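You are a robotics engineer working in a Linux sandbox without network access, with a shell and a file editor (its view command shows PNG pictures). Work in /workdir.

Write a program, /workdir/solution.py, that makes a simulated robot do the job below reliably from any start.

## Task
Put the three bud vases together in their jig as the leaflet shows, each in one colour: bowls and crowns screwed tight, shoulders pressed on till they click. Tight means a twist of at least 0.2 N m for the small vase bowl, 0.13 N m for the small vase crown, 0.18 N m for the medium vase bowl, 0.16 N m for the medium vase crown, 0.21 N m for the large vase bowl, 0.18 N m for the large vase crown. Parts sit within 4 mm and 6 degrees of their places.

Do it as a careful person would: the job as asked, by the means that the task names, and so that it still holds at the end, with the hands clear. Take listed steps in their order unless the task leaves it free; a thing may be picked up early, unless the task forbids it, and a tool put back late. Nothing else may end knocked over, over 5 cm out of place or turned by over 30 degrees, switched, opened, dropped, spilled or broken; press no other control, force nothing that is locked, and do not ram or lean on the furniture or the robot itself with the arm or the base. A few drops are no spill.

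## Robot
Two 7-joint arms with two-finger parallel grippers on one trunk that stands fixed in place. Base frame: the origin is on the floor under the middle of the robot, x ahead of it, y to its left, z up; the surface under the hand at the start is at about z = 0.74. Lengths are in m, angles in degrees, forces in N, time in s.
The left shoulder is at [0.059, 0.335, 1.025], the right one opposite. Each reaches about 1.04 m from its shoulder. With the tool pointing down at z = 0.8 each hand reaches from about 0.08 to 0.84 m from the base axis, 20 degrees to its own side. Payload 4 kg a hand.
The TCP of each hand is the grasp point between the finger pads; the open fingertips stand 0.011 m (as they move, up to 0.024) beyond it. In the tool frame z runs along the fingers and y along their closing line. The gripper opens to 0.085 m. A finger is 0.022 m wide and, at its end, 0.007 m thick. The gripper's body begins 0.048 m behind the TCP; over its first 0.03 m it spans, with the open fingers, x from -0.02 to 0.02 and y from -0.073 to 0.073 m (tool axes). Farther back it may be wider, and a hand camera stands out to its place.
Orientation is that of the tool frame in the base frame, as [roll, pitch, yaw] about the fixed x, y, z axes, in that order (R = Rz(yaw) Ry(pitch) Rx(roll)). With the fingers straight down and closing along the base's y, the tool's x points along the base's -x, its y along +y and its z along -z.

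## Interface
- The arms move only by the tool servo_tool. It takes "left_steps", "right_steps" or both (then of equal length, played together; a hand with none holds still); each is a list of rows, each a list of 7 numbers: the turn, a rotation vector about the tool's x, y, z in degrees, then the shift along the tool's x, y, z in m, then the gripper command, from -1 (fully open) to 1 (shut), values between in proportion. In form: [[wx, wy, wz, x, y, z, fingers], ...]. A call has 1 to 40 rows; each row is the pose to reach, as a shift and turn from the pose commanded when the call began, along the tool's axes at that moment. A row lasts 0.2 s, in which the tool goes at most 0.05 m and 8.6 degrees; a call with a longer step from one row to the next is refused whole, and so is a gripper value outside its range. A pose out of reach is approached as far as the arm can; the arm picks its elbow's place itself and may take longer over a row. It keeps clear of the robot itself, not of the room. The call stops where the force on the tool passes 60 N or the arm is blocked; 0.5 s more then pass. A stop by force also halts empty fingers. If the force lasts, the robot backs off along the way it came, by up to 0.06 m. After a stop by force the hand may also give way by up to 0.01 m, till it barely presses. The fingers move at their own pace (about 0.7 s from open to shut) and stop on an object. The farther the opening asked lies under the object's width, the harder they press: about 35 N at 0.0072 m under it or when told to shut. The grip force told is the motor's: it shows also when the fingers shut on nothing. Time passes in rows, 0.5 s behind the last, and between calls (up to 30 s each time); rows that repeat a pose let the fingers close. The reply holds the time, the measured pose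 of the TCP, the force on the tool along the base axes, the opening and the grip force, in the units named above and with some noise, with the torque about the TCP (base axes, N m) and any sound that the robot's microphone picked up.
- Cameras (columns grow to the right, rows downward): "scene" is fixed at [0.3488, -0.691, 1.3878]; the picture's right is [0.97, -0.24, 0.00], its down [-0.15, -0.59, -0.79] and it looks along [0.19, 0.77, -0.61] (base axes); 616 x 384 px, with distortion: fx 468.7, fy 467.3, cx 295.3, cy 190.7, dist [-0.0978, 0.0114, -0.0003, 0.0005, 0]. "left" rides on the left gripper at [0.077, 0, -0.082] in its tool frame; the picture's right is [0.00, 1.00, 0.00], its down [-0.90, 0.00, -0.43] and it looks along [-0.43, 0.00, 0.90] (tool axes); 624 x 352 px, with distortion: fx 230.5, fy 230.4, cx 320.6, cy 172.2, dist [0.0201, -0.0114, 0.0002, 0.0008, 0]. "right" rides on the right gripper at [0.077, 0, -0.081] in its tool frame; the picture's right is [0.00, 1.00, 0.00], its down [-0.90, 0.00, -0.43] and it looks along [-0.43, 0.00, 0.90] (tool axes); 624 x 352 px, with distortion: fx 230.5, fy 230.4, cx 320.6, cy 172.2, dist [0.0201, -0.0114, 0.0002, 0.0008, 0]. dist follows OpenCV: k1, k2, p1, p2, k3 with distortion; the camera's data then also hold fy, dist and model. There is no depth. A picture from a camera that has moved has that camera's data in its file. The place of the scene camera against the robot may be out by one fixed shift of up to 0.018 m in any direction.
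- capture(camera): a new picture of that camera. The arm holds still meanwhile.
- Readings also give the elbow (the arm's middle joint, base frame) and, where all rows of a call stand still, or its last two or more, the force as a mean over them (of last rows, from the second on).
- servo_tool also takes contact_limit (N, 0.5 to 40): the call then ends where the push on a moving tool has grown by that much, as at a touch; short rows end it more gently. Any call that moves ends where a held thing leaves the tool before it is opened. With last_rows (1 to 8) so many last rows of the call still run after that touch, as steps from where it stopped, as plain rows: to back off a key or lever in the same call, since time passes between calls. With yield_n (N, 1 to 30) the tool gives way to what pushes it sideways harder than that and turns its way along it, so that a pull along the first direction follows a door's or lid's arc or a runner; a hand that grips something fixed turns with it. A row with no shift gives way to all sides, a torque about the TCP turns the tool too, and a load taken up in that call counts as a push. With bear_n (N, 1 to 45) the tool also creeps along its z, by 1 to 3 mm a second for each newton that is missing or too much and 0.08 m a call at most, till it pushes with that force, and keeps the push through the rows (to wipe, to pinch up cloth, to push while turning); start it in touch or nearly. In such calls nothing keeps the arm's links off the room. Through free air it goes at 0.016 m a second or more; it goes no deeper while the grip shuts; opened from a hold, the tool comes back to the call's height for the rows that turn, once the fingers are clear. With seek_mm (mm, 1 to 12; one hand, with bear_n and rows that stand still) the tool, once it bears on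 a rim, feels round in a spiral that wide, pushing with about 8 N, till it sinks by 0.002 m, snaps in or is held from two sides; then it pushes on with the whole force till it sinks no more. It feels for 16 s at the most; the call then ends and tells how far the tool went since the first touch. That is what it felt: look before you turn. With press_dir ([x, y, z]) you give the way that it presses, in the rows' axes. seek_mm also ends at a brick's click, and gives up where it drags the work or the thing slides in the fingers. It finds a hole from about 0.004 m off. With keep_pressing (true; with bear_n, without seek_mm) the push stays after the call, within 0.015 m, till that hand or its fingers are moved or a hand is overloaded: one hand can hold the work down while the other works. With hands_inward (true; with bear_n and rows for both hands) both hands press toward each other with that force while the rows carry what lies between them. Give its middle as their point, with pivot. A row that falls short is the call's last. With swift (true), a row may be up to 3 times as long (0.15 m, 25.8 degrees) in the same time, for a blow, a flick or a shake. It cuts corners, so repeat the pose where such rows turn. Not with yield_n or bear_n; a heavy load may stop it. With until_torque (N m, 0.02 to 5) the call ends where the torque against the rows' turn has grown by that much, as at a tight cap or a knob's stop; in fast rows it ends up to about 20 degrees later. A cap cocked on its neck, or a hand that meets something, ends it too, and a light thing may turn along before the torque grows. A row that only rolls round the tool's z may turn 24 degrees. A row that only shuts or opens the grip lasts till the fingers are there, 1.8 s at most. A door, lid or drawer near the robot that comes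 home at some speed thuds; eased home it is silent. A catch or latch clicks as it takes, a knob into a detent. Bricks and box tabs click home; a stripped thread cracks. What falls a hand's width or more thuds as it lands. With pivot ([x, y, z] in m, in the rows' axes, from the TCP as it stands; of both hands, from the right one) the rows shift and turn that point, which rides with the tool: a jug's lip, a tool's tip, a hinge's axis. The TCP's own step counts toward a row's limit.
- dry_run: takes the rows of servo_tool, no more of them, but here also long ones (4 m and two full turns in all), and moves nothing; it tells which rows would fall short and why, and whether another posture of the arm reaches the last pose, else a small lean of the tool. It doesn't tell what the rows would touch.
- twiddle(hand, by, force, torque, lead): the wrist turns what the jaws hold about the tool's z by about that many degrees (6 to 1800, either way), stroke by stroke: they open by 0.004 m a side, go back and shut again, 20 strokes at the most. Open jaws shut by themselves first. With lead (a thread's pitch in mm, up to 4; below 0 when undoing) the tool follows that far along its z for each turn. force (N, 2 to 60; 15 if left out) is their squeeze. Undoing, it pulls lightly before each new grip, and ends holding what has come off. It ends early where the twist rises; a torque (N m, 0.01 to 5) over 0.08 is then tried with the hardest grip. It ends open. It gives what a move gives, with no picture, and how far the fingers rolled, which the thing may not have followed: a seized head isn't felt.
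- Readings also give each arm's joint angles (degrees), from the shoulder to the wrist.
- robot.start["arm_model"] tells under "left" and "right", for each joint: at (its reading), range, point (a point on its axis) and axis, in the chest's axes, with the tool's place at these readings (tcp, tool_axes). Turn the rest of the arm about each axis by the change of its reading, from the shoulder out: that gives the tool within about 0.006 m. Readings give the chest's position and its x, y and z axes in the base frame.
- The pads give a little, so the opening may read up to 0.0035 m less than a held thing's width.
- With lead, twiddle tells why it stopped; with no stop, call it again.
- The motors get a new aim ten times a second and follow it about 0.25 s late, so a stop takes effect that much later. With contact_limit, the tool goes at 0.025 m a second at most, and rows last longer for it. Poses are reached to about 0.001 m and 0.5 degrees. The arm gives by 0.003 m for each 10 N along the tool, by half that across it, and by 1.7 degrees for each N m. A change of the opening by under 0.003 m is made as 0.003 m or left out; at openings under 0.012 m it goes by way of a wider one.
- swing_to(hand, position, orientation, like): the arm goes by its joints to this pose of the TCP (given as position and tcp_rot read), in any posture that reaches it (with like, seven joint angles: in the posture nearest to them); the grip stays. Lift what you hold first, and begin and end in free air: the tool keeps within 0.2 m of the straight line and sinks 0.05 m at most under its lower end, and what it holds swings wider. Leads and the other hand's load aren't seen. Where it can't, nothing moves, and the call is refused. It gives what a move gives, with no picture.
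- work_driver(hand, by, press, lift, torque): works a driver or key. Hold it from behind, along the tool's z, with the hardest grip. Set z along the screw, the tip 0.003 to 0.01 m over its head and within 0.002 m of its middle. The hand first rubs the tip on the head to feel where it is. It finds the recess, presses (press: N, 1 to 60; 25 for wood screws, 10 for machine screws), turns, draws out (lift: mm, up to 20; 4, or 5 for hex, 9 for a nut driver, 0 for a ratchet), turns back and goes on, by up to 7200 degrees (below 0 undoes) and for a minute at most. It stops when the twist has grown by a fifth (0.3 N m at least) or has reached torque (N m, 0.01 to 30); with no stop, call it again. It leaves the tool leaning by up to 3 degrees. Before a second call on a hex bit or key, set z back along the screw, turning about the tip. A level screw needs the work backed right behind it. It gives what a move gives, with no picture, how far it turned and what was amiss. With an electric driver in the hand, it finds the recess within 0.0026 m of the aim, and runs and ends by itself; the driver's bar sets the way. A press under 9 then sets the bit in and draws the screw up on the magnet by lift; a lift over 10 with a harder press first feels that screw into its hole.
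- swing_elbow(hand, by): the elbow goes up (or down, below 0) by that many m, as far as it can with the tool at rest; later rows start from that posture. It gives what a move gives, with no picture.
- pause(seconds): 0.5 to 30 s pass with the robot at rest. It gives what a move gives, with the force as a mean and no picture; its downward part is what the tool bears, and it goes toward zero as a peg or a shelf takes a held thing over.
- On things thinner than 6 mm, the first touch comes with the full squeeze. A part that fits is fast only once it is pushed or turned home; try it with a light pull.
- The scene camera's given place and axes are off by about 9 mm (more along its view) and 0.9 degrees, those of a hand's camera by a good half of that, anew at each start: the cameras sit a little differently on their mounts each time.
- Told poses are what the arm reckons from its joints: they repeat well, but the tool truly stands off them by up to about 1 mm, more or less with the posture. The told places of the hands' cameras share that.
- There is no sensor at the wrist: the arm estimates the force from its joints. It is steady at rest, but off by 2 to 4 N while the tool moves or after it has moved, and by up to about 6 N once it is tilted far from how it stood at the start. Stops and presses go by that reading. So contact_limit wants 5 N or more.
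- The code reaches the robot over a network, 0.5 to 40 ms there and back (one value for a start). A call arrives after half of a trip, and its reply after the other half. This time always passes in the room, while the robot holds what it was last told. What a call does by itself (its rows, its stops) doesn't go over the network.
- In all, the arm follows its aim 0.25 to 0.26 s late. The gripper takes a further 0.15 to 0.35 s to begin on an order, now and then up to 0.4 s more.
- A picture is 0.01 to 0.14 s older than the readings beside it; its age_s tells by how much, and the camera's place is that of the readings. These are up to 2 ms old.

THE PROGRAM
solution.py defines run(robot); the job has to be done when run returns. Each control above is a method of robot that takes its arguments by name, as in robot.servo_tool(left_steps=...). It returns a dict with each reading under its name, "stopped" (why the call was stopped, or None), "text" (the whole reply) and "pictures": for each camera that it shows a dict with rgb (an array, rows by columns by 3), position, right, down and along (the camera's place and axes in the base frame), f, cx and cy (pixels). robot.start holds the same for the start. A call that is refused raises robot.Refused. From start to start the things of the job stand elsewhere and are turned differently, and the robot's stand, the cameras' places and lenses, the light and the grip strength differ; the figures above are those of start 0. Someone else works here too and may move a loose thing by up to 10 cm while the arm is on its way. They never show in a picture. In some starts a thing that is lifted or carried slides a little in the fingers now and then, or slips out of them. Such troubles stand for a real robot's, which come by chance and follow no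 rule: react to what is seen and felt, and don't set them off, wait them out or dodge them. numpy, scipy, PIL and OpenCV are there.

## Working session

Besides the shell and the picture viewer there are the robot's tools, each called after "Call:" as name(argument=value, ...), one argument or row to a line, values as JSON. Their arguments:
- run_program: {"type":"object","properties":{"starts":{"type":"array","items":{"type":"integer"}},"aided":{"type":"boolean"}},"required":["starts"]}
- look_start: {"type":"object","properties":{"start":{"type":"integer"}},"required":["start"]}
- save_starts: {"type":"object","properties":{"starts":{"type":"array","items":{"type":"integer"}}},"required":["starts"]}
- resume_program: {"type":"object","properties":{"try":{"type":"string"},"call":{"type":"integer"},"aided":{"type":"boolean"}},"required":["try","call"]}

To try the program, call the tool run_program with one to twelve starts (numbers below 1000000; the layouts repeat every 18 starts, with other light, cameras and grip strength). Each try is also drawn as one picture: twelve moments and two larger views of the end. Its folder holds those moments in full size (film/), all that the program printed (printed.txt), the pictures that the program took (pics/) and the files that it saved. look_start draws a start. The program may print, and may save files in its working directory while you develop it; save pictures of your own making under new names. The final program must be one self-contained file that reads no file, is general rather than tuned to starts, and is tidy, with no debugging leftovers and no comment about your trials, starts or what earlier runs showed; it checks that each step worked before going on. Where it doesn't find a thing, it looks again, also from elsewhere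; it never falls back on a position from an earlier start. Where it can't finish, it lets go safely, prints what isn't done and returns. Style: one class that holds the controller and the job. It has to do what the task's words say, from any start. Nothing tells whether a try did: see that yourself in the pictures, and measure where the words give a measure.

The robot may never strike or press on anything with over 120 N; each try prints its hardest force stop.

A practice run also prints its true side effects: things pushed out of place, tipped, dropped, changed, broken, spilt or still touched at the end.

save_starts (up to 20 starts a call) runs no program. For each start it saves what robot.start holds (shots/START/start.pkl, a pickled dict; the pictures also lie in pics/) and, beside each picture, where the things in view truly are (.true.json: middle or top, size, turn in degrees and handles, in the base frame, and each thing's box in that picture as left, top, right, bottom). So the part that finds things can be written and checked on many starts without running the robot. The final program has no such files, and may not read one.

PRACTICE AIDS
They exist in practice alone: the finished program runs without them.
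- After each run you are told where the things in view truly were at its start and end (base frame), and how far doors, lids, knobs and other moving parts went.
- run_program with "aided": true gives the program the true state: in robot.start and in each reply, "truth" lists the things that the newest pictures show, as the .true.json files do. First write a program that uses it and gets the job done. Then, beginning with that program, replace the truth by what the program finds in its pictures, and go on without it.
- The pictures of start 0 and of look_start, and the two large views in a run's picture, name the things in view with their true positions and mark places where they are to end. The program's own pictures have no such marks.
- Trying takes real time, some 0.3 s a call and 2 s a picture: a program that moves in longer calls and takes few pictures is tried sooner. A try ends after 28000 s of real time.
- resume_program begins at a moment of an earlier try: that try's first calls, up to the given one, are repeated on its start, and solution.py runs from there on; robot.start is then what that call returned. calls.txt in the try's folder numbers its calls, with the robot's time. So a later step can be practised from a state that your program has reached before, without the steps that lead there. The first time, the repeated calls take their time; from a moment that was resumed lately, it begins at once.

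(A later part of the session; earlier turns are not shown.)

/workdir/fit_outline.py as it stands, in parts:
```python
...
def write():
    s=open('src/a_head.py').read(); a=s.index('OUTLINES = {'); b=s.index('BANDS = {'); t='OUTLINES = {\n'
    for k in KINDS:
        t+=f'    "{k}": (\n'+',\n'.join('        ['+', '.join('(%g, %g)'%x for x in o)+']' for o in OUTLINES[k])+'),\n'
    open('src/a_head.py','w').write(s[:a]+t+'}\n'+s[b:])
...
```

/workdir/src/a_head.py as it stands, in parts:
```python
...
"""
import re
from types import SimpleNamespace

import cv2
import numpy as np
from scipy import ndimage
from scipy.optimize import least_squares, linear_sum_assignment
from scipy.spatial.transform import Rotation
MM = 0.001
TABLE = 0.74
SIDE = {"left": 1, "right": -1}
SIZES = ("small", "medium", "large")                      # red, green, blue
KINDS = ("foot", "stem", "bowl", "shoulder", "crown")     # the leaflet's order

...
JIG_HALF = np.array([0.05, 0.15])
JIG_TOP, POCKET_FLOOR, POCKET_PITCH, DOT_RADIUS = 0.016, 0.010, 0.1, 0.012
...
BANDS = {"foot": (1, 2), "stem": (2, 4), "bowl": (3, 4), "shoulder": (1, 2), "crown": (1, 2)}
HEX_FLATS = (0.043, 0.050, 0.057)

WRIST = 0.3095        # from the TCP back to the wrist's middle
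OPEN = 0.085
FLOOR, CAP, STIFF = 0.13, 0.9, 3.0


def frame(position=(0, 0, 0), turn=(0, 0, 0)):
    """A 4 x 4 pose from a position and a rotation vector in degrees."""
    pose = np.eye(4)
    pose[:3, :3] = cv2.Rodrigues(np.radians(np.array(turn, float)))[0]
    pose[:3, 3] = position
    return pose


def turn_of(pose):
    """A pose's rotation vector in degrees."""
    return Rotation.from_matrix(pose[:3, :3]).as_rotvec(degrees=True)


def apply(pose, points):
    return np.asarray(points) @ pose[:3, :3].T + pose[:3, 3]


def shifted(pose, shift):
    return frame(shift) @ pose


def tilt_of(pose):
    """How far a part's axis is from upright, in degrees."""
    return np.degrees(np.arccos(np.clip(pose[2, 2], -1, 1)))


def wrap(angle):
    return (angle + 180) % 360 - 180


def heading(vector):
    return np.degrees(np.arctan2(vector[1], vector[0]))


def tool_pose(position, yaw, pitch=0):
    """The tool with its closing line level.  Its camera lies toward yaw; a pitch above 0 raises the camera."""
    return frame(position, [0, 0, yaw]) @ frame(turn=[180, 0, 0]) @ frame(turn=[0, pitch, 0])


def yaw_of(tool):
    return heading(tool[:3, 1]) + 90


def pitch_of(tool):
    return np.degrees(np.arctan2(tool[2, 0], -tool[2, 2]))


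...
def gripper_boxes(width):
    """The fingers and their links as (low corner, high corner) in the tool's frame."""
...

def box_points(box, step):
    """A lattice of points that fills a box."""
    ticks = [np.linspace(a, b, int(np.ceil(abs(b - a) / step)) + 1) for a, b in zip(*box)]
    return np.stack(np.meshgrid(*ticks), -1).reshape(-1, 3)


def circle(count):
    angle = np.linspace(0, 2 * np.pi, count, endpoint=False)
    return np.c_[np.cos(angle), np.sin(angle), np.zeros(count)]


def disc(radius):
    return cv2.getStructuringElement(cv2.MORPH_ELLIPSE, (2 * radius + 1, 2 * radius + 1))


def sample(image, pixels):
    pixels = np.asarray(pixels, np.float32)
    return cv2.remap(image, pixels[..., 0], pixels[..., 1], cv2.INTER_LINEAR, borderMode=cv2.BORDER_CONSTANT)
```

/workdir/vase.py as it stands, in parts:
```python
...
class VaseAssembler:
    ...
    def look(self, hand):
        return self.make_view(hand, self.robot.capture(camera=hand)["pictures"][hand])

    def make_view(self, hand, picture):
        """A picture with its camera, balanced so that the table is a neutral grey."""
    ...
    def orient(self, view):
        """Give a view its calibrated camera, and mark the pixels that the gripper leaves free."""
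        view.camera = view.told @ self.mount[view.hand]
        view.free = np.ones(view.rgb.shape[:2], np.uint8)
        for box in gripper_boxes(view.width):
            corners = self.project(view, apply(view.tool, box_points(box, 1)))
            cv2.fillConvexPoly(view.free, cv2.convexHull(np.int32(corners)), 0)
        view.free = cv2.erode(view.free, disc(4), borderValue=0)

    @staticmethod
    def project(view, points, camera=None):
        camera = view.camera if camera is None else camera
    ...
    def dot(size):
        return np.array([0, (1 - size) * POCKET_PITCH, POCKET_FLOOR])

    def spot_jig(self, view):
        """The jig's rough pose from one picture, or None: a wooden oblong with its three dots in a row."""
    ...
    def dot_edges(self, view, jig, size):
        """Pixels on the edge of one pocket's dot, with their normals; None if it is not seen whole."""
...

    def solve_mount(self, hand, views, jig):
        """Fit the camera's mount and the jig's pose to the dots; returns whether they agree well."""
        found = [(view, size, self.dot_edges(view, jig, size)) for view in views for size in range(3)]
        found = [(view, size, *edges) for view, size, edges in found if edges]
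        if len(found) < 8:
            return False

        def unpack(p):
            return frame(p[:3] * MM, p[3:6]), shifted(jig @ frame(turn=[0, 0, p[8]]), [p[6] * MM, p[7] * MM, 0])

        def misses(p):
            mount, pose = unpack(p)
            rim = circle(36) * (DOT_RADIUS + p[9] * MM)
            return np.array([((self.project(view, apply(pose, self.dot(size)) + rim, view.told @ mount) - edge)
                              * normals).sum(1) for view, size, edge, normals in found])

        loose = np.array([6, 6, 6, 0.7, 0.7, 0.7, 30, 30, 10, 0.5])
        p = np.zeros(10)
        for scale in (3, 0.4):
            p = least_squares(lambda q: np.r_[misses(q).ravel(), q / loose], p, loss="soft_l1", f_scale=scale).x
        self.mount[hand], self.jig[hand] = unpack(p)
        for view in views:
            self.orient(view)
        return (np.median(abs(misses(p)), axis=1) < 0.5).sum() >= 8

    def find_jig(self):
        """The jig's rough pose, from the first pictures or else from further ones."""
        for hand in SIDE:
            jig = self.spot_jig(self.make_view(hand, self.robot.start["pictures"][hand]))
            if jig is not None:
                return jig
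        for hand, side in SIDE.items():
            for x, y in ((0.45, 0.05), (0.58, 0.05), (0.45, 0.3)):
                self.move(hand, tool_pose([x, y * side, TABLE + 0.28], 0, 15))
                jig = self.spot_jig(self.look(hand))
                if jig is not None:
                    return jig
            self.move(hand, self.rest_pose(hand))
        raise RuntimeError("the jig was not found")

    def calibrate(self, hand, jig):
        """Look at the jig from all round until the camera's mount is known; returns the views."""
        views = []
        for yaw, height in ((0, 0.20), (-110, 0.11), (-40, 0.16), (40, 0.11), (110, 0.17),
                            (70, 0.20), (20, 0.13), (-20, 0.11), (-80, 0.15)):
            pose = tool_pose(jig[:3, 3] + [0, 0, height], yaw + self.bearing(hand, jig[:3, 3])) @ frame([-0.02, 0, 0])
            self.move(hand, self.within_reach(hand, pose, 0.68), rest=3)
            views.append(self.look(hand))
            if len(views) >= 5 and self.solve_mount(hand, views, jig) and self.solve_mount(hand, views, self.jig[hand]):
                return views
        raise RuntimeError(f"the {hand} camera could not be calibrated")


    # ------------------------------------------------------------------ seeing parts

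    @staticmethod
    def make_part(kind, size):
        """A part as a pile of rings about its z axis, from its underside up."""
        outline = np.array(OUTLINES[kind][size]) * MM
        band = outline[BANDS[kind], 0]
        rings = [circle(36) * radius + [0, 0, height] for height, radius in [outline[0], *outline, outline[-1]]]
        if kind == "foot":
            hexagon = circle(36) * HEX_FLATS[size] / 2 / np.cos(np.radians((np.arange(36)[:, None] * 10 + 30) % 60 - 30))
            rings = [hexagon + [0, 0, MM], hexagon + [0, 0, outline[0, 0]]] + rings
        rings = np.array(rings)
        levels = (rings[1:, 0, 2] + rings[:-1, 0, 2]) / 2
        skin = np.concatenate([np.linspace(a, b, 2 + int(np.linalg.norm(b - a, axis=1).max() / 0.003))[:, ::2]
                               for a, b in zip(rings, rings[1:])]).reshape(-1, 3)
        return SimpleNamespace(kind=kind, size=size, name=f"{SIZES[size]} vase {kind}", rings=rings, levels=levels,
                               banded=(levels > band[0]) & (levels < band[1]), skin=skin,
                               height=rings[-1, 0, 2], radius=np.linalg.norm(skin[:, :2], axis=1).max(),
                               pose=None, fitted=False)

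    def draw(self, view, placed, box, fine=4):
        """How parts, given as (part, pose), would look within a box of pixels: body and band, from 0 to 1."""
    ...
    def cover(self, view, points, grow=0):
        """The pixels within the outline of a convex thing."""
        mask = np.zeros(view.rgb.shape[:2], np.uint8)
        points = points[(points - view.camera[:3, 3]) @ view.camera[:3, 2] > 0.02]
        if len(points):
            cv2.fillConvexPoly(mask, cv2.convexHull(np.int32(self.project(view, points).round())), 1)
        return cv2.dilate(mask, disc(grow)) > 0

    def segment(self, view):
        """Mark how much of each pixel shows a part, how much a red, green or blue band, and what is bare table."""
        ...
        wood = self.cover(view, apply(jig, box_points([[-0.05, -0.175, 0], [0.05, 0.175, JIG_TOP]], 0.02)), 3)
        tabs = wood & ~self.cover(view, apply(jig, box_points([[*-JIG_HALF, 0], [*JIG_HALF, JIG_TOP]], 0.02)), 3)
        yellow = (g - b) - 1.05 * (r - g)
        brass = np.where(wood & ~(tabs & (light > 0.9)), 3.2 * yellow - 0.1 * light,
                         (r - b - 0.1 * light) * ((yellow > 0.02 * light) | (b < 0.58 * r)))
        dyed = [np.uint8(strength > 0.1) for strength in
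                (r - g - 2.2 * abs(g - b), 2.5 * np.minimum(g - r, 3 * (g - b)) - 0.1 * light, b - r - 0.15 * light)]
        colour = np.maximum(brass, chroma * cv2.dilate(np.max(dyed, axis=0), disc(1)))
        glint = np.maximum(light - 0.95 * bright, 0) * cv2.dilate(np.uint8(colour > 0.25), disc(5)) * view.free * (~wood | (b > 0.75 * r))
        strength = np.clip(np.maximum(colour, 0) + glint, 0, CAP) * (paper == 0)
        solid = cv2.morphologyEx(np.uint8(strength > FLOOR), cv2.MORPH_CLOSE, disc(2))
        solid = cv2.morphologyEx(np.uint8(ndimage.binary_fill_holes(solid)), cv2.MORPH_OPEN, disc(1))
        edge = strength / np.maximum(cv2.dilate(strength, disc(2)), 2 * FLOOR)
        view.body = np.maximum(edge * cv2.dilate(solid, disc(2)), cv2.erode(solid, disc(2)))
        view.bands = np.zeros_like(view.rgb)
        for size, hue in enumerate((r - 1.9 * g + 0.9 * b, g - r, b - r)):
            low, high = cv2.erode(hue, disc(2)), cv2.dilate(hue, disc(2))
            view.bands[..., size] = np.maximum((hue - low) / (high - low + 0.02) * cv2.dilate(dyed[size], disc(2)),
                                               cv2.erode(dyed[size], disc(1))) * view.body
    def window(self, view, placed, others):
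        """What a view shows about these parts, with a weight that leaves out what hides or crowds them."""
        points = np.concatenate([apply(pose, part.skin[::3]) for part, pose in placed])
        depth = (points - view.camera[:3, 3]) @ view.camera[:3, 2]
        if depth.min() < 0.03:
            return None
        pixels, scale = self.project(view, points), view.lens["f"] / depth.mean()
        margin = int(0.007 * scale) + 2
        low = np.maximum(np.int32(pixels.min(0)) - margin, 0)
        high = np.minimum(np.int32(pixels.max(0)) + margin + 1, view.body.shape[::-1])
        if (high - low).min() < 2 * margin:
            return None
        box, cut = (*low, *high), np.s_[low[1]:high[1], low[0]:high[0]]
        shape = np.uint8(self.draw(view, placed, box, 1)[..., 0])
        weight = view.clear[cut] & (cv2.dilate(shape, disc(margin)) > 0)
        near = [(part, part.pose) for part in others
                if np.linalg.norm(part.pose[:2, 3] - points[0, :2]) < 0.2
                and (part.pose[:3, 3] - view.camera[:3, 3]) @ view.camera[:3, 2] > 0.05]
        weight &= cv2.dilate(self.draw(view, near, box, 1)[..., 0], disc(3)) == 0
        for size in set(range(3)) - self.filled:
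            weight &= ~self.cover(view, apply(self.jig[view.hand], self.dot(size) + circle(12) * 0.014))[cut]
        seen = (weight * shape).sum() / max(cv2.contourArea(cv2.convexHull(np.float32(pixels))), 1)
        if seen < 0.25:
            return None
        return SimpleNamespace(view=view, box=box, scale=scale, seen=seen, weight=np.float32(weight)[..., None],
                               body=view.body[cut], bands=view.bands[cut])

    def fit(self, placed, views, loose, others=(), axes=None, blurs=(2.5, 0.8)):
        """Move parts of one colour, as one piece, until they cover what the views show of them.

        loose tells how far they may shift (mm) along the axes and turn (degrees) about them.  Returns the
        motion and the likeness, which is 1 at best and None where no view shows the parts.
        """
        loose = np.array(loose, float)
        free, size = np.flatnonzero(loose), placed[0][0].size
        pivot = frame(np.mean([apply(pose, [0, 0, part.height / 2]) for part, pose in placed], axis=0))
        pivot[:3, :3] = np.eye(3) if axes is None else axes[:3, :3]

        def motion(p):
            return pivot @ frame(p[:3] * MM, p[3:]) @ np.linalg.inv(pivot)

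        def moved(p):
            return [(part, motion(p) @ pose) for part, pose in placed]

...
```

```bash
cd /workdir
python3 - <<'E'
s=open('src/a_head.py').read()
a=s.index('HEX_FLATS ='); b=s.index('def frame(')
s=s[:a]+'''HEX_FLATS = (0.043, 0.050, 0.057)

# Heights in mm for each size: where the next part sits, and where the fingers may take hold (first: to join it).
STEPS = {"foot": (29, 32.6, 35.7), "stem": (19.4, 23.2, 26.3), "bowl": (29.4, 33.7, 38.3),
         "shoulder": (33.3, 38.4, 42.6)}
GRIPS = {"foot": ((46, 51, 56), (6, 6, 6)), "stem": ((9.6, 11.4, 13),), "bowl": ((27.5, 32, 36),),
         "shoulder": ((6.5, 7, 7.5),), "crown": ((26, 29, 32.5), (4, 4, 4))}
GRIP_DEPTH = {"foot": 10, "stem": 6, "bowl": 9, "shoulder": 4, "crown": 9}     # mm from there to the fingertips
TRAVEL = {"foot": 0, "stem": 0, "bowl": 2.8, "shoulder": 1.3, "crown": 1.8}    # mm from resting in place to home
TIGHT = {"bowl": (0.2, 0.18, 0.21), "crown": (0.13, 0.16, 0.18)}               # N m

WRIST = 0.3095                    # from the TCP back to the wrist's middle
EYE = np.array([0.077, 0, -0.082])
OPEN = 0.085
CELL, MAP_CORNER, MAP_SHAPE = 0.004, np.array([0, -0.9]), (300, 450)           # the map of the bench
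FLOOR, CAP, STIFF = 0.13, 0.9, 3.0


'''+s[b:]
s=s.replace('''def box_points(box, step):''','''@lru_cache(maxsize=None)
def gripper_points(width):
    """Points all over the gripper, its camera and the wrist, in the tool's frame."""
    wrist = [circle(12) * 0.048 - [0, 0, back] for back in np.linspace(0.078, WRIST, 8)]
    camera = box_points([[0.03, -0.05, -0.13], [0.105, 0.05, -0.068]], 0.025)
    return np.concatenate([box_points(box, 0.016) for box in gripper_boxes(width)] + wrist + [camera])


def box_points(box, step):''')
s=s.replace('''def circle(count):''','''def cells(points):
    """The map's rows and columns under these points."""
    return tuple(np.clip(np.int32((points[..., i] - MAP_CORNER[i]) / CELL + 0.5), 0, MAP_SHAPE[i] - 1) for i in (0, 1))


def middle(part, pose):
    return apply(pose, [0, 0, part.height / 2])


def circle(count):''')
s=s.replace("import re\nfrom types","import re\nfrom functools import lru_cache\nfrom itertools import product\nfrom types").replace("least_squares, linear_sum_assignment","least_squares")
s=s.replace('SIDE = {"left": 1, "right": -1}\n','SIDE = {"left": 1, "right": -1}\nOTHER = {"left": "right", "right": "left"}\n')
s=s.replace('(-0, ','(0, ')
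open('src/a_head.py','w').write(s)
E
cat > src/b_move.py <<'E'


class VaseAssembler:
    """The robot's controller and the job.  A step that does not work raises RuntimeError."""

    def __init__(self, robot):
        self.robot = robot
        self.reading = robot.start
        self.arm = {hand: {key: np.array(value) for key, value in robot.start["arm_model"][hand].items()}
                    for hand in SIDE}
        self.chest = frame(robot.start["chest position"])
        self.shoulder = {hand: apply(self.chest, self.arm[hand]["point"][1]) for hand in SIDE}
        self.opening = {hand: OPEN for hand in SIDE}
        self.mount = {hand: np.eye(4) for hand in SIDE}     # correction of the camera's told pose
        self.jig = {}                                       # the jig's pose as each hand measures it
        self.parts = [self.make_part(kind, size) for kind in KINDS for size in range(3)]
        self.bench = np.zeros(MAP_SHAPE, bool)              # where bare table has been seen
        self.blocked = np.zeros(MAP_SHAPE, bool)            # where something tall may stand
        self.wall = self.shoulder["left"][1] + 0.145        # how far to the left there is room for certain
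        self.field = None                                   # the corners of the area over which the parts lay
        self.busy = None                                    # the hand that is away from its rest
        self.load = None                                    # the part in that hand

    # ------------------------------------------------------------------ the arms

    def tool(self, hand):
        pose = frame(self.reading[hand + "_position"])
        pose[:3, :3] = Rotation.from_euler("xyz", self.reading[hand + "_tcp_rot"], degrees=True).as_matrix()
        return pose

    def width(self, hand):
        return self.reading[hand + "_gripper_width"]

    def angles(self, hand):
        return np.array(self.reading[hand + "_joint angles"])

    def bearing(self, hand, point):
        """The direction from the shoulder to a point: at this yaw the wrist is in the middle of its range."""
        return heading(point - self.shoulder[hand])

    def stretch(self, hand, pose):
        """The distance from the shoulder to the wrist at this pose of the tool."""
        return np.linalg.norm(apply(pose, [0, 0, -WRIST]) - self.shoulder[hand])

    def within_reach(self, hand, pose, limit=0.69):
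        """This pose, drawn level toward the shoulder as far as needed."""
        inward = (self.shoulder[hand] - apply(pose, [0, 0, -WRIST])) * [1, 1, 0]
        while self.stretch(hand, pose) > limit:
            pose = shifted(pose, inward * 0.01)
        return pose

    def rest_pose(self, hand):
        beside = self.jig[hand][1, 3] + 0.36 * SIDE[hand]
        return tool_pose([0.42, min(beside, self.wall - 0.16) if hand == "left" else min(beside, -0.45), TABLE + 0.3], 0)

    def linkage(self, hand, angles):
        """The tool's pose at these joint angles, with a point on each joint's axis and the axes' directions."""
        arm, link, points, axes = self.arm[hand], self.chest, [], []
        for point, axis, angle in zip(arm["point"], arm["axis"], angles - arm["at"]):
            points.append(apply(link, point))
            axes.append(link[:3, :3] @ axis)
            joint = frame(turn=axis * angle)
            joint[:3, 3] = point - joint[:3, :3] @ point
            link = link @ joint
        tool = frame(arm["tcp"])
        tool[:3, :3] = arm["tool_axes"].T
        return link @ tool, np.array(points), np.array(axes)

    def follow(self, hand, way, angles=None):
        """The joint angles after a way; None if the arm would meet a stop, the wall or the resting arm on it."""
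        angles = self.angles(hand) if angles is None else angles
        (low, high), resting, least = self.arm[hand]["range"].T, self.rest_pose(OTHER[hand])[:2, 3], None
        for pose in [*way, way[-1]]:
            tool, points, axes = self.linkage(hand, angles)
            limbs = np.array([points[3], points[5], tool[:3, 3], apply(tool, EYE)])
            room = np.r_[np.radians(np.minimum(angles - low, high - angles) - [6, 6, 6, 9, 6, 6, 6]),
                         self.wall - limbs[:, 1] - [0.13, 0.09, 0.06, 0.07], limbs[0, 2] - TABLE - 0.3,
                         np.linalg.norm(limbs[:, :2] - resting, axis=1) - [0.2, 0.2, 0.22, 0.18]]
            least = np.minimum(room, 0) - 0.005 if least is None else least
            jacobian = np.r_[np.cross(axes, tool[:3, 3] - points).T, axes.T]
            miss = np.r_[pose[:3, 3] - tool[:3, 3], np.radians(turn_of(pose @ np.linalg.inv(tool)))]
            step = np.degrees(jacobian.T @ np.linalg.solve(jacobian @ jacobian.T + 1e-5 * np.eye(6), miss))
            if (room < least).any() or abs(step).max() > 28:
                return None
            angles = angles + step
        return angles

    def between(self, hand, poses, step=0.04):
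        """The way along these poses in small steps, without its first pose; the wrist keeps off its stop."""
        marks = [np.r_[pose[:3, 3], wrap(yaw_of(pose) - self.bearing(hand, pose[:3, 3])), pitch_of(pose)]
                 for pose in poses]
        way = []
        for a, b in zip(marks, marks[1:]):
            length = np.linalg.norm(b[:3] - a[:3])
            count = int(np.ceil(max(length / step, (np.linalg.norm(b[3:] - a[3:]) + 150 * length) / 7.8) - 0.01))
            way += [tool_pose(c[:3], c[3] + self.bearing(hand, c[:3]), c[4]) for c in np.linspace(a, b, count + 1)[1:]]
        return way or poses[-1:]

    def servo(self, hand, poses, **options):
        """One call of the arm; returns why it stopped early, or None."""
        back, fingers = np.linalg.inv(self.tool(hand)), 1 - 2 * self.opening[hand] / OPEN
        rows = [[*map(float, turn_of(back @ pose)), *map(float, (back @ pose)[:3, 3]), float(fingers)] for pose in poses]
        self.reading = self.robot.servo_tool(**{hand + "_steps": rows}, **options)
        if self.load and ("left the tool" in self.reading["text"] or self.width(hand) < self.load.width / 2):
            part, self.load = self.load, None
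            part.pose = None
            raise RuntimeError(f"the {part.name} slipped out of the fingers")
        return self.reading["stopped"]

    def move(self, hand, *poses, step=0.04):
        """Move through free air by way of these poses, and come to rest."""
        way = self.between(hand, [self.tool(hand), *poses], step) + [poses[-1]] * 2
        for first in range(0, len(way), 40):
            stopped = self.servo(hand, way[first:first + 40])
            miss = np.linalg.inv(way[first:first + 40][-1]) @ self.tool(hand)
            if stopped or np.linalg.norm(miss[:3, 3]) > 0.006 or np.linalg.norm(turn_of(miss)) > 4:
                raise RuntimeError(stopped or "the arm fell short")

    def settle(self, hand, pose):
        """Go to a pose close by, and trim away what the joints' friction leaves."""
        self.move(hand, pose, step=0.02)
        for _ in range(3):
            miss = np.linalg.inv(pose) @ self.tool(hand)
            if np.linalg.norm(miss[:3, 3]) < 0.0004 and np.linalg.norm(turn_of(miss)) < 0.4:
                return
            self.servo(hand, [pose] * 2)

    def lower(self, hand, pose, limit, step):
        """Go slowly toward a pose; returns whether the tool touched something on the way."""
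        way = self.between(hand, [self.tool(hand), pose], step) + [pose]
        return any(self.servo(hand, way[first:first + 40], contact_limit=limit) for first in range(0, len(way), 40))

    def grip(self, hand, opening):
        self.opening[hand] = min(opening, OPEN)
        self.servo(hand, [self.tool(hand)] * 3)

    def unwind(self, hand):
        """Turn the wrist to the middle of its range."""
        roll = SIDE[hand] * self.angles(hand)[6]
        self.servo(hand, [self.tool(hand) @ frame(turn=[0, 0, -angle]) for angle in np.linspace(0, roll, 13)[1:]])

    def square_up(self, hand):
        """With the tool upright in free air, bring a strayed elbow back over the line from shoulder to wrist."""
        angles, tool = self.angles(hand), self.tool(hand)
        turn = wrap(yaw_of(tool) - self.bearing(hand, tool[:3, 3]))
        if abs(pitch_of(tool)) < 3 and abs(SIDE[hand] * angles[2] - 0.25 * turn) > 20:
            angles[[0, 2, 4, 6]] = SIDE[hand] * np.array([-self.bearing(hand, tool[:3, 3]), 0, 0, -turn])
            self.reading = self.robot.swing_to(hand=hand, position=self.reading[hand + "_position"],
                                               orientation=self.reading[hand + "_tcp_rot"], like=angles.tolist())

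    # ------------------------------------------------------------------ ways over the bench

    def known(self, *but):
        """The parts whose places are known and that are not in the hand."""
        return [part for part in self.parts if part.pose is not None and part not in (self.load, *but)]

    def relief(self, margin, floor=0.0, skip=()):
        """A map of how high things stand on the bench, each grown by a margin."""
        heights = np.full(MAP_SHAPE, TABLE + floor, np.float32)
        things = [apply(part.pose, part.skin) for part in self.known(*skip)]
        things += [apply(self.jig["left"], box_points(box, 1))
                   for box in ([[*-JIG_HALF, 0], [*JIG_HALF, JIG_TOP]], [[-0.012, -0.172, 0], [0.012, 0.172, 0.006]])]
        for points in sorted(things, key=lambda points: points[:, 2].max()):
            hull, top = cv2.convexHull(np.stack(cells(points)[::-1], 1)), max(points[:, 2].max() + margin, TABLE + floor)
            cv2.fillConvexPoly(heights, hull, top)
            cv2.polylines(heights, [hull], True, top, 2 * round(margin / CELL))
        return np.where(self.blocked, TABLE + 0.29, heights)

    @staticmethod
    def rise(relief, points):
        """How far these points have to be raised to clear a relief."""
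        return (relief[cells(points)] - points[..., 2]).max(-1)

    def route(self, hand, goal):
        """A way to a pose, or to just above it, that keeps clear of all things; None if there is none."""
        start, points = self.tool(hand), gripper_points(round(max(self.width(hand), self.opening[hand]), 3))
        if self.load:
            points = np.r_[points, apply(self.load.held, self.load.skin[::2])]
        relief = self.relief(0.016, 0.02) if self.load else self.relief(0.024, 0.085)
        halfway = self.between(hand, [start, goal])
        halfway, across = halfway[(len(halfway) - 1) // 2], np.cross(goal[:3, 3] - start[:3, 3], [0, 0, 1])
        routes = []
        for bend in (0, -0.2, 0.2, -0.4, 0.4):
            way = [start] + self.between(hand, [start, shifted(halfway, bend * across), goal], 0.02 if self.load else 0.03)
            heights = np.array([pose[2, 3] for pose in way])
            needed = heights + self.rise(relief, np.array([apply(pose, points) for pose in way]))
            needed = np.maximum(heights, np.r_[needed[0], ndimage.maximum_filter1d(needed, 3)[1:-1], needed[-1]])
            cost = (needed - TABLE).sum() * (1 + 0.1 * abs(bend))
            needed = np.minimum(np.maximum.accumulate(needed), np.maximum.accumulate(needed[::-1])[::-1])
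            routes.append((cost, [shifted(pose, [0, 0, lift]) for pose, lift in zip(way, needed - heights)]))
        for _, way in sorted(routes, key=lambda route: route[0]):
            if self.follow(hand, self.between(hand, [start, *way])) is not None:
                return way
        return None

    def travel(self, hand, goal):
        """Go to a pose, or to just above it, with the other hand at rest; returns whether there was a way."""
        if self.busy == OTHER[hand]:
            self.park()
        self.busy = hand
        way = self.route(hand, goal)
        if way:
            self.move(hand, *way, step=0.025 if self.load else 0.04)
        return bool(way)

    def park(self):
        """Take the busy hand to its rest."""
        hand = self.busy
        if hand:
            if not self.travel(hand, self.rest_pose(hand)):
                raise RuntimeError(f"the {hand} hand finds no way to its rest")
            self.square_up(hand)
            self.busy = None
E
python3 - <<'E'
s=open('/workdir/src/c_jig.py').read()
s=s.replace('''        view.free = cv2.erode(view.free, disc(4), borderValue=0)
''','''        view.free = cv2.erode(view.free, disc(4), borderValue=0)
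        if self.jig:
            self.segment(view)
''')
a=s.index('    def find_jig(self):')
s=s[:a]+'''    def find_jig(self):
        """Find the jig roughly, from the first pictures or else from further ones."""
        def views():
            yield from [self.make_view(hand, self.robot.start["pictures"][hand]) for hand in SIDE]
            for hand, side in SIDE.items():
                self.unwind(hand)
                home = self.tool(hand)
                for x, y in ((0.45, 0.15), (0.58, 0.15), (0.45, 0.3)):
                    self.move(hand, tool_pose([x, y * side, TABLE + 0.28], 0, 15))
                    view = self.look(hand)
                    self.move(hand, home)
                    yield view

        for view in views():
            jig = self.spot_jig(view)
            if jig is not None:
                self.jig = {hand: jig for hand in SIDE}
                return
        raise RuntimeError("the jig was not found")

    def calibrate(self, hand):
        """Look at the jig from all round until the camera's mount is known; returns the views."""
        views, centre = [], self.jig[hand][:3, 3]
        for yaw, height in ((0, 0.20), (-110, 0.11), (-40, 0.16), (40, 0.11), (110, 0.17),
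                            (70, 0.20), (20, 0.13), (-20, 0.11), (-80, 0.15)):
            pose = tool_pose(centre + [0, 0, height], yaw + self.bearing(hand, centre)) @ frame([-0.02, 0, 0])
            if self.travel(hand, self.within_reach(hand, pose, 0.68)):
                views.append(self.look(hand))
                if len(views) >= 5 and self.solve_mount(hand, views):
                    return views
        raise RuntimeError(f"the {hand} camera could not be calibrated")
'''
a=s.index('    def solve_mount('); b=s.index('    def find_jig(')
s=s[:a]+'''    def solve_mount(self, hand, views):
        """Fit the camera's mount and the jig's pose to the dots; returns whether they agree well."""
        def unpack(p):
            return frame(p[:3] * MM, p[3:6]), shifted(jig @ frame(turn=[0, 0, p[8]]), [p[6] * MM, p[7] * MM, 0])

        def misses(p):
            mount, pose = unpack(p)
            rim = circle(36) * (DOT_RADIUS + p[9] * MM)
            return np.array([((self.project(view, apply(pose, self.dot(size)) + rim, view.told @ mount) - edge)
                              * normals).sum(1) for view, size, edge, normals in found])

        loose = np.array([6, 6, 6, 0.7, 0.7, 0.7, 30, 30, 10, 0.5])
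        for _ in range(2):
            jig, p = self.jig[hand], np.zeros(10)
            found = [(view, size, self.dot_edges(view, jig, size)) for view in views for size in range(3)]
            found = [(view, size, *edges) for view, size, edges in found if edges]
            if len(found) < 8:
                return False
            for scale in (3, 0.4):
                p = least_squares(lambda q: np.r_[misses(q).ravel(), q / loose], p, loss="soft_l1", f_scale=scale).x
            self.mount[hand], self.jig[hand] = unpack(p)
            for view in views:
                self.orient(view)
        return (np.median(abs(misses(p)), axis=1) < 0.5).sum() >= 8

'''+s[b:]
open('/workdir/src/c_jig.py','w').write(s)
s=open('/workdir/src/d_see.py').read()
s=s.replace('''        for size in set(range(3)) - self.filled:
''','''        for size in (foot.size for foot in self.parts[:3] if not foot.joined):
''').replace("pose=None, fitted=False)","pose=None, held=None, width=None, joined=False)")
s=s.replace("np.mean([apply(pose, [0, 0, part.height / 2]) for part, pose in placed], axis=0)","np.mean([middle(part, pose) for part, pose in placed], axis=0)")
s=s.replace('''        glint = np.maximum(light - 0.95 * bright, 0) * cv2.dilate(np.uint8(colour > 0.25), disc(5)) * view.free * (~wood | (b > 0.75 * r))
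''','''        glint = np.maximum(light - 0.95 * bright, 0) * cv2.dilate(np.uint8(colour > 0.25), disc(5))
        glint *= view.free * (~wood | (b > 0.75 * r))
''')
s=s.lstrip('\n'); open('/workdir/src/d_see.py','w').write('\n'+s)
s=open('/workdir/src/c_jig.py').read(); open('/workdir/src/c_jig.py','w').write('\n'+s.lstrip('\n'))
E
cat > src/e_find.py <<'E'

    # ------------------------------------------------------------------ finding parts

    def nearest(self, views, point, count=4):
        """The closest views that show a point."""
        views = [view for view in views if (point - view.camera[:3, 3]) @ view.camera[:3, 2] > 0.05
                 and sample(np.uint8(view.clear), self.project(view, point[None, None])).all()]
        return sorted(views, key=lambda view: np.linalg.norm(view.camera[:3, 3] - point))[:count]

    def refit(self, part, pose, views, blurs=(2.5, 0.8)):
        """Slide and turn a resting part to where the views show it; returns its pose and the likeness."""
        turns = part.kind == "foot" or 5 < tilt_of(pose) < 175
        motion, likeness = self.fit([(part, pose)], views, [10, 10, 0, 0, 0, 20 * turns], self.known(part), blurs=blurs)
        return motion @ pose, likeness

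    def strays(self, views):
        """The middles of the lumps of brass that the views agree on and that no known part explains."""
        centre = self.jig["left"][:3, 3]
        points = centre + np.r_[box_points([[-0.34, -0.62, 0.006], [0.5, 0.62, 0.012]], 0.006),
                                box_points([[-0.34, -0.62, 0.02], [0.5, 0.62, 0.032]], 0.006),
                                box_points([[-0.05, -0.15, 0.04], [0.05, 0.15, 0.2]], 0.006)]
        votes = np.zeros(len(points))
        for view in views:
            box = (0, 0, *view.body.shape[::-1])
            placed = [(part, part.pose) for part in self.known()
                      if (part.pose[:3, 3] - view.camera[:3, 3]) @ view.camera[:3, 2] > 0.05]
            clear = view.clear & (cv2.dilate(self.draw(view, placed, box, 1)[..., 0], disc(3)) == 0)
            for size in (foot.size for foot in self.parts[:3] if not foot.joined):
                clear &= ~self.cover(view, apply(self.jig[view.hand], self.dot(size) + circle(12) * 0.015))
            verdict = np.pad(clear * np.where(cv2.dilate(view.body, disc(1)) > 0.4, 1, -99), 1)
            column, row = np.int32(np.clip(self.project(view, points) + 1.5, 0, np.add(box[2:], 1))).T
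            depth = (points - view.camera[:3, 3]) @ view.camera[:3, 2]
            votes += verdict[row, column] * ((depth > 0.05) & (depth < 0.6))
            points, votes = points[votes >= 0], votes[votes >= 0]
        points, lumps = points[votes >= 2], []
        density = np.zeros(MAP_SHAPE, np.float32)
        np.add.at(density, cells(points), 1)
        density = cv2.GaussianBlur(density, (0, 0), 2)[cells(points)]
        while len(points) and density.max() > 0.2 and len(lumps) < 40:
            distance = np.linalg.norm(points[:, :2] - points[density.argmax(), :2], axis=1)
            lumps.append(points[distance < 0.025].mean(0))
            points, density = points[distance > 0.032], density[distance > 0.032]
        return lumps

    def identify(self, lump, parts, views):
        """Which of these parts, and in which pose, best explains a lump: (likeness, part, pose)."""
        def best(guesses, keep):
            rated = [(self.fit([guess], views[:2], [0] * 6, self.known(), blurs=(1,))[1] or -9, *guess)
                     for guess in guesses]
            return sorted(rated, key=lambda entry: -entry[0])[:keep]

        views, results = self.nearest(views, lump), []
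        for _, part, pose in best([(part, frame([*lump[:2], TABLE], [0, 0, yaw])) for part in parts
                                   for yaw in ((0, 30) if part.kind == "foot" else (0,))], 5):
            pose, likeness = self.refit(part, pose, views, (5, 2.5, 0.8))
            results.append((likeness or 0, part, pose))
        if len(parts) <= 3 and max(result[0] for result in results) < 0.85:
            turns = [(0, 0), (180, 0), *product((60, 90, 120), range(0, 360, 30))]
            for _, part, pose in best([(part, frame(lump, [0, 0, yaw]) @ frame(turn=[0, tilt, 0])
                                        @ frame([0, 0, -part.height / 2])) for part in parts for tilt, yaw in turns], 5):
                loose = [15, 15, 15, 40, 40, 20 * (part.kind == "foot")]
                pose = self.fit([(part, pose)], views, loose, self.known(), pose, (6, 3, 1))[0] @ pose
                pose, likeness = self.refit(part, self.at_rest(part, pose), views, (0.8,))
                results.append(((likeness or 0) - 0.04, part, pose))
        return max(results, key=lambda result: result[0])

    @staticmethod
    def at_rest(part, pose):
        """A fitted pose, made true where the part evidently stands on an end or touches the table."""
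        centre, yaw, tilt = middle(part, pose), heading(pose[:3, 0]), tilt_of(pose)
        if tilt < 12 or tilt > 168:
            over = 180 * (tilt > 90 and part.kind != "stem")
            pose = frame(centre, [0, 0, yaw]) @ frame(turn=[over, 0, 0]) @ frame([0, 0, -part.height / 2])
        gap = min(apply(pose, part.skin)[:, 2].min(), pose[2, 3]) - TABLE
        return shifted(pose, [0, 0, -gap]) if gap < 0.005 else pose

    def recognise(self, views):
        """Check the loose parts against the views, and find the missing ones among the stray brass."""
        for part in self.known():
            close = [view for view in self.nearest(views, middle(part, part.pose))
                     if np.linalg.norm(view.camera[:3, 3] - part.pose[:3, 3]) < 0.42]
            if not part.joined and len(close) >= 2:
                pose, likeness = self.refit(part, part.pose, close)
                if likeness is not None:
                    part.pose = pose if likeness > 0.6 else None
        for least in (0.72, 0.65, 0.55):
            missing = self.missing()
            if missing:
                results = [self.identify(lump, missing, views) for lump in self.strays(views)]
                for likeness, part, pose in sorted(results, key=lambda result: -result[0]):
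                    if likeness > least and part.pose is None and all(
                            np.linalg.norm(middle(part, pose) - middle(other, other.pose)) > 0.016 for other in self.known()):
                        part.pose = pose

    def missing(self):
        return [part for part in self.parts if part.pose is None and part is not self.load]

    def map_bench(self, views):
        """Learn where the table is bare, where the wall is, and where something tall may stand."""
        spots = np.dstack([*(np.indices(MAP_SHAPE) * CELL + MAP_CORNER[:, None, None]), np.full(MAP_SHAPE, TABLE)])
        for view in views:
            bare = sample(cv2.erode(np.uint8(view.table), disc(2)), self.project(view, spots)) > 0
            way = spots - view.camera[:3, 3]
            self.bench |= bare & (way @ view.camera[:3, 2] > 0.1) & (np.linalg.norm(way, axis=2) < 0.6)
        ground = np.uint8(self.bench | (self.relief(0.008) > TABLE + MM) & ~self.blocked)
        labels = ndimage.label(ndimage.binary_fill_holes(cv2.morphologyEx(ground, cv2.MORPH_CLOSE, disc(3))))[0]
        ground = labels == labels[cells(self.jig["left"][:3, 3])]
        self.wall = max(self.wall, spots[0, ground.sum(0) > 20, 1].max())
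        beyond = ~ground & (spots[..., 0] > self.jig["left"][0, 3])
        return cv2.dilate(np.uint8(np.maximum.accumulate(beyond, 0)), disc(3)) > 0

    def sweep(self, hand, turn=0):
        """Views of this hand's half of the bench."""
        views = []
        for x, y, pitch in ((-0.17, 0.1, 15), (-0.02, 0.12, 15), (0.13, 0.1, 40),
                            (0.13, 0.36, 40), (-0.02, 0.36, 15), (-0.17, 0.36, 15)):
            place = self.jig[hand][:3, 3] + [x, y * SIDE[hand], 0.2]
            place[1] = min(place[1], self.wall - 0.16)
            for lean in (pitch, pitch - 15):
                if self.travel(hand, self.within_reach(hand, tool_pose(place, turn * SIDE[hand], lean))):
                    views.append(self.look(hand))
                    self.map_bench(views[-1:])
                    break
        return views

    def inspect(self, point, distance):
        """Up to three views of a point, from different sides."""
        hand = min(SIDE, key=lambda hand: self.stretch(hand, tool_pose(point, 0)) - 0.05 * (hand == self.busy))
        views, self.opening[hand] = [], OPEN
        for yaw, pitch in ((-115, -10), (0, -10), (115, -10), (0, 20), (-60, 30), (60, 30), (0, 50), (-30, 50), (30, 50)):
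            pose = tool_pose(point, yaw + self.bearing(hand, point), pitch) @ frame([0, 0, -distance])
            pose = self.within_reach(hand, pose)
            sight = apply(np.linalg.inv(pose), point) - EYE
            if (len(views) < 3 and sight @ [-0.43, 0, 0.9] > 0.87 * np.linalg.norm(sight)
                    and self.rise(self.relief(0.024), apply(pose, gripper_points(OPEN))) < 0.1
                    and self.travel(hand, pose)):
                views.append(self.look(hand))
        return views

    def search(self, point):
        """Find the missing parts: about a point first, then all over the bench, twice."""
        lost = self.missing()
        if point is not None:
            self.recognise(self.inspect(point, 0.17))
        for turn in (0, 25):
            if self.missing():
                views = self.sweep("left", turn) + self.sweep("right", turn)
                self.recognise(views)
                for lump in self.strays(views)[:4]:
                    if self.missing():
                        self.recognise(self.inspect(lump, 0.12))
        for part in lost:
            if part.pose is not None and not self.stands(part):
                point, part.pose, rough = middle(part, part.pose), None, part.pose
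                self.recognise(self.inspect(point, 0.1))
                part.pose = rough if part.pose is None else part.pose
        if self.missing():
            raise RuntimeError("not found: " + ", ".join(part.name for part in self.missing()))

    @staticmethod
    def stands(part):
        return tilt_of(part.pose) < 1

    def survey(self):
        """Calibrate both cameras, find all parts and map the bench."""
        self.find_jig()
        for hand in SIDE:
            self.unwind(hand)
            self.square_up(hand)
        self.busy, views = "right", []
        for hand in SIDE:
            own = self.calibrate(hand) + self.sweep(hand)
            self.solve_mount(hand, own)
            self.jig.update({OTHER[hand]: self.jig[hand]} if not views else {})
            views += own
        self.recognise(views)
        self.bench[:] = False
        self.blocked = self.map_bench(views)
        self.search(None)
        places = np.array([part.pose[:2, 3] for part in self.parts])
        self.field = (places.min(0), places.max(0))
E
python3 build.py
cat > load13.py <<'E'
from vase import *
import dev,pickle,os
np.set_printoptions(precision=3,suppress=True,linewidth=170)
def load(path):
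    """assembler with mounts solved, all views, truth"""
    calls=dev.load(path); A=VaseAssembler(SimpleNamespace(start=dev.unpack(calls[0][2]))); A.find_jig()
    truth={t['name']:t for t in calls[0][2].get('truth',[])}; raw=[]
    for n,kw,r,dt in calls[1:]:
        for t in r.get('truth',[]): truth[t['name']]=t
        if n=='capture': raw.append((kw['camera'],dev.unpack(r)['pictures'][kw['camera']],A.reading))
        elif n!='dry_run': A.reading=r
    def mk(h,p,r): A.reading=r; return A.make_view(h,p)
    for h in SIDE:
        vs=[mk(*x) for x in raw if x[0]==h][:11]; A.solve_mount(h,vs[:5]); [A.orient(v) for v in vs]; A.solve_mount(h,vs)
    return A,[mk(*x) for x in raw],truth
def true_parts(A,truth):
    out=[]
    for k in KINDS:
        for s in range(3):
            p=A.make_part(k,s); t=truth.get(p.name)
            if t: p.pose=frame([*t['centre'][:2],TABLE],[0,0,t['yaw']]); out.append(p)
    return out
RUNS=[f'runs/013_start{k}' for k in (1,12,17,3,5)]
E
cat > t_rec.py <<'E'
from load13 import *
import time,sys
ims=[]
for run in RUNS:
    A,views,truth=load(run); t=time.time(); ident=A.identify; log=[]
    def idf(l,p,v):
        r=ident(l,p,v); log.append((len(p),l.round(3).tolist(),round(float(r[0]),2),r[1].name.replace(' vase',''))); return r
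    A.identify=idf
    A.recognise(views); print(run,'time %.1f'%(time.time()-t),'missing',[p.name for p in A.missing()],len(log))
    print('  ',[(n,s,nm) for n,l,s,nm in log])
    print('  ',[float((np.linalg.norm(p.pose[:2,3]-truth[p.name]['centre'][:2])*1000).round(1)) for p in A.known()],[round(tilt_of(p.pose)) for p in A.known() if tilt_of(p.pose)>1])
    A.blocked=A.map_bench(views); print('   wall',A.wall,A.jig['left'][:2,3])
    r=A.relief(.004); im=np.uint8(np.dstack([(r-TABLE)*3000,A.bench*90,A.blocked*200]).clip(0,255)); ims.append(im[::-1,::-1])
ims.append(ims[0]*0); cv2.imwrite('v/c.png',np.vstack([np.hstack(ims[:3]),np.hstack(ims[3:6])]))
E
python3 t_rec.py
```

```text
runs/013_start1 time 25.2 missing [] 43
   [(15, 0.9, 'large bowl'), (15, 0.89, 'large shoulder'), (15, 0.92, 'medium bowl'), (15, 0.79, 'large foot'), (15, 0.87, 'large crown'), (15, 0.86, 'medium foot'), (15, 0.91, 'medium shoulder'), (15, 0.89, 'small bowl'), (15, 0.87, 'small shoulder'), (15, 0.89, 'medium crown'), (15, 0.85, 'small foot'), (15, 0.91, 'small crown'), (15, 0.33, 'large crown'), (15, 0.29, 'large crown'), (15, 0.3, 'large crown'), (15, 0.9, 'large bowl'), (15, 0.71, 'large stem'), (15, 0.79, 'large foot'), (15, 0.78, 'medium stem'), (15, 0.56, 'large foot'), (15, 0.27, 'large crown'), (15, 0.34, 'large crown'), (15, 0.92, 'medium bowl'), (15, 0.9, 'large bowl'), (15, 0.49, 'medium shoulder'), (15, 0.8, 'small stem'), (15, 0.79, 'large foot'), (15, 0.31, 'large crown'), (15, 0.42, 'large bowl'), (15, 0.87, 'large crown'), (15, 0.45, 'small foot'), (15, 0.18, 'small foot'), (15, 0.9, 'large bowl'), (15, 0.47, 'medium bowl'), (1, 0.16, 'large stem'), (1, 0.17, 'large stem'), (1, 0.15, 'large stem'), (1, 0.71, 'large stem'), (1, 0.14, 'large stem'), (1, 0.17, 'large stem'), (1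, 0.25, 'large stem'), (1, 0.45, 'large stem'), (1, 0.04, 'large stem')]
   [0.8, 1.3, 1.4, 0.3, 0.9, 1.4, 0.9, 0.6, 0.6, 0.1, 1.1, 1.0, 1.4, 1.0, 1.8] []
   wall 0.572 [ 0.561 -0.021]
runs/013_start12 time 18.0 missing [] 40
   [(15, 0.93, 'large bowl'), (15, 0.75, 'large foot'), (15, 0.83, 'large shoulder'), (15, 0.91, 'medium bowl'), (15, 0.89, 'medium shoulder'), (15, 0.88, 'small bowl'), (15, 0.88, 'medium foot'), (15, 0.81, 'large crown'), (15, 0.86, 'small shoulder'), (15, 0.83, 'medium crown'), (15, 0.83, 'small foot'), (15, 0.42, 'large bowl'), (15, 0.46, 'large bowl'), (15, 0.68, 'large bowl'), (15, 0.9, 'small crown'), (15, 0.42, 'large bowl'), (15, 0.93, 'large bowl'), (15, 0.38, 'large bowl'), (15, 0.12, 'small bowl'), (15, 0.33, 'large crown'), (15, 0.79, 'large stem'), (15, 0.07, 'small crown'), (15, 0.74, 'medium stem'), (15, 0.43, 'small bowl'), (15, 0.0, 'large crown'), (15, 0.26, 'small crown'), (15, 0.58, 'large foot'), (15, 0.93, 'large bowl'), (15, 0.68, 'large bowl'), (15, 0.9, 'medium bowl'), (15, 0.01, 'small crown'), (15, 0.73, 'small stem'), (15, 0.24, 'large crown'), (15, 0.62, 'large foot'), (15, 0.21, 'large crown'), (15, 0.38, 'small crown'), (15, 0.24, 'medium bowl'), (15, 0.0, 'large stem'), (15, 0.5, 'large foot'), (15, 0.52, 'medium shoulder')]
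   [1.2, 0.9, 0.7, 0.9, 0.4, 1.8, 0.9, 1.0, 0.6, 1.0, 1.2, 0.8, 1.2, 0.7, 2.0] []
   wall 0.676 [0.561 0.08 ]
runs/013_start17 time 21.0 missing [] 34
   [(15, 0.89, 'large shoulder'), (15, 0.94, 'large bowl'), (15, 0.92, 'medium bowl'), (15, 0.54, 'large foot'), (15, 0.83, 'large foot'), (15, 0.92, 'small bowl'), (15, 0.89, 'medium shoulder'), (15, 0.88, 'small shoulder'), (15, 0.9, 'medium crown'), (15, 0.9, 'large crown'), (15, 0.85, 'small foot'), (15, 0.91, 'small crown'), (15, 0.2, 'large crown'), (15, 0.27, 'large crown'), (15, 0.75, 'large stem'), (15, 0.31, 'large crown'), (15, 0.85, 'medium stem'), (15, 0.0, 'large crown'), (15, 0.92, 'medium bowl'), (15, 0.37, 'large bowl'), (15, 0.53, 'large foot'), (15, 0.84, 'small stem'), (15, 0.16, 'large crown'), (15, 0.92, 'large bowl'), (15, 0.07, 'small crown'), (15, 0.46, 'large bowl'), (1, 0.85, 'medium foot'), (1, 0.3, 'medium foot'), (1, 0.33, 'medium foot'), (1, 0.4, 'medium foot'), (1, 0.23, 'medium foot'), (1, 0.86, 'medium foot'), (1, 0.37, 'medium foot'), (1, 0.39, 'medium foot')]
   [0.6, 0.6, 0.7, 0.5, 0.4, 0.7, 0.6, 0.4, 0.5, 0.2, 0.3, 0.7, 0.3, 0.4, 0.6] []
   wall 0.5239999999999999 [ 0.512 -0.07 ]
runs/013_start3 time 51.7 missing [] 59
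   [(15, 0.93, 'medium bowl'), (15, 0.85, 'large shoulder'), (15, 0.9, 'large bowl'), (15, 0.5, 'large foot'), (15, 0.86, 'large foot'), (15, 0.92, 'medium shoulder'), (15, 0.91, 'small bowl'), (15, 0.88, 'large crown'), (15, 0.87, 'small shoulder'), (15, 0.85, 'medium crown'), (15, 0.9, 'small foot'), (15, 0.9, 'small crown'), (15, 0.28, 'large crown'), (15, 0.26, 'large crown'), (15, 0.41, 'large crown'), (15, 0.79, 'large stem'), (15, 0.74, 'medium stem'), (15, 0.15, 'small crown'), (15, 0.79, 'small stem'), (15, 0.31, 'large crown'), (15, 0.24, 'large crown'), (15, 0.54, 'medium shoulder'), (15, 0.45, 'small foot'), (15, 0.3, 'small crown'), (15, 0.9, 'large bowl'), (15, 0.47, 'large bowl'), (15, 0.29, 'large bowl'), (15, 0.5, 'large foot'), (15, 0.38, 'small foot'), (15, 0.36, 'small foot'), (15, 0.08, 'small crown'), (15, 0.54, 'large bowl'), (15, 0.33, 'large bowl'), (15, 0.85, 'large foot'), (15, 0.02, 'medium crown'), (15, 0.1, 'medium crown'), (15, 0.05, 'medium crown'), (15, 0.25, 'large crown'), (15, 0.0, 'small crown'), (1, 0.85, 'medium foot'), (1, 0.35, 'medium foot'), (1, 0.41, 'medium foot'), (1, 0.43, 'medium foot'), (1, 0.07, 'medium foot'), (1, 0.14, 'medium foot'), (1, 0.32, 'medium foot'), (1, 0.85, 'medium foot'), (1, 0.36, 'medium foot'), (1, 0.23, 'medium foot'), (1, 0.71, 'medium foot'), (1, 0.56, 'medium foot'), (1, 0.85, 'medium foot'), (1, 0.34, 'medium foot'), (1, 0.67, 'medium foot'), (1, 0.61, 'medium foot'), (1, 0.12, 'medium foot'), (1, -0.08, 'medium foot'), (1, 0.22, 'medium foot'), (1, 0.0, 'medium foot')]
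   [1.1, 1.3, 0.7, 1.3, 0.8, 1.0, 0.7, 0.2, 0.9, 1.0, 1.1, 1.0, 0.6, 0.5, 1.1] []
   wall 0.624 [0.511 0.031]
runs/013_start5 time 17.3 missing [] 29
   [(15, 0.9, 'medium bowl'), (15, 0.89, 'large shoulder'), (15, 0.93, 'large bowl'), (15, 0.88, 'large crown'), (15, 0.85, 'large foot'), (15, 0.9, 'small bowl'), (15, 0.9, 'medium shoulder'), (15, 0.88, 'medium foot'), (15, 0.85, 'small shoulder'), (15, 0.89, 'medium crown'), (15, 0.85, 'small foot'), (15, 0.91, 'small crown'), (15, 0.88, 'large crown'), (15, 0.34, 'large crown'), (15, 0.76, 'large stem'), (15, 0.75, 'medium stem'), (15, 0.31, 'large crown'), (15, 0.93, 'large bowl'), (15, 0.85, 'large foot'), (15, 0.91, 'medium bowl'), (15, 0.59, 'large foot'), (15, 0.85, 'large foot'), (15, 0.53, 'medium shoulder'), (15, 0.71, 'small stem'), (15, 0.33, 'small foot'), (1, 0.07, 'small stem'), (1, 0.06, 'small stem'), (1, 0.71, 'small stem'), (1, 0.38, 'small stem')]
   [1.8, 0.6, 0.7, 2.4, 0.9, 2.3, 2.3, 1.8, 1.9, 1.1, 1.8, 0.7, 1.2, 1.7, 0.4] []
   wall 0.676 [0.611 0.079]
```

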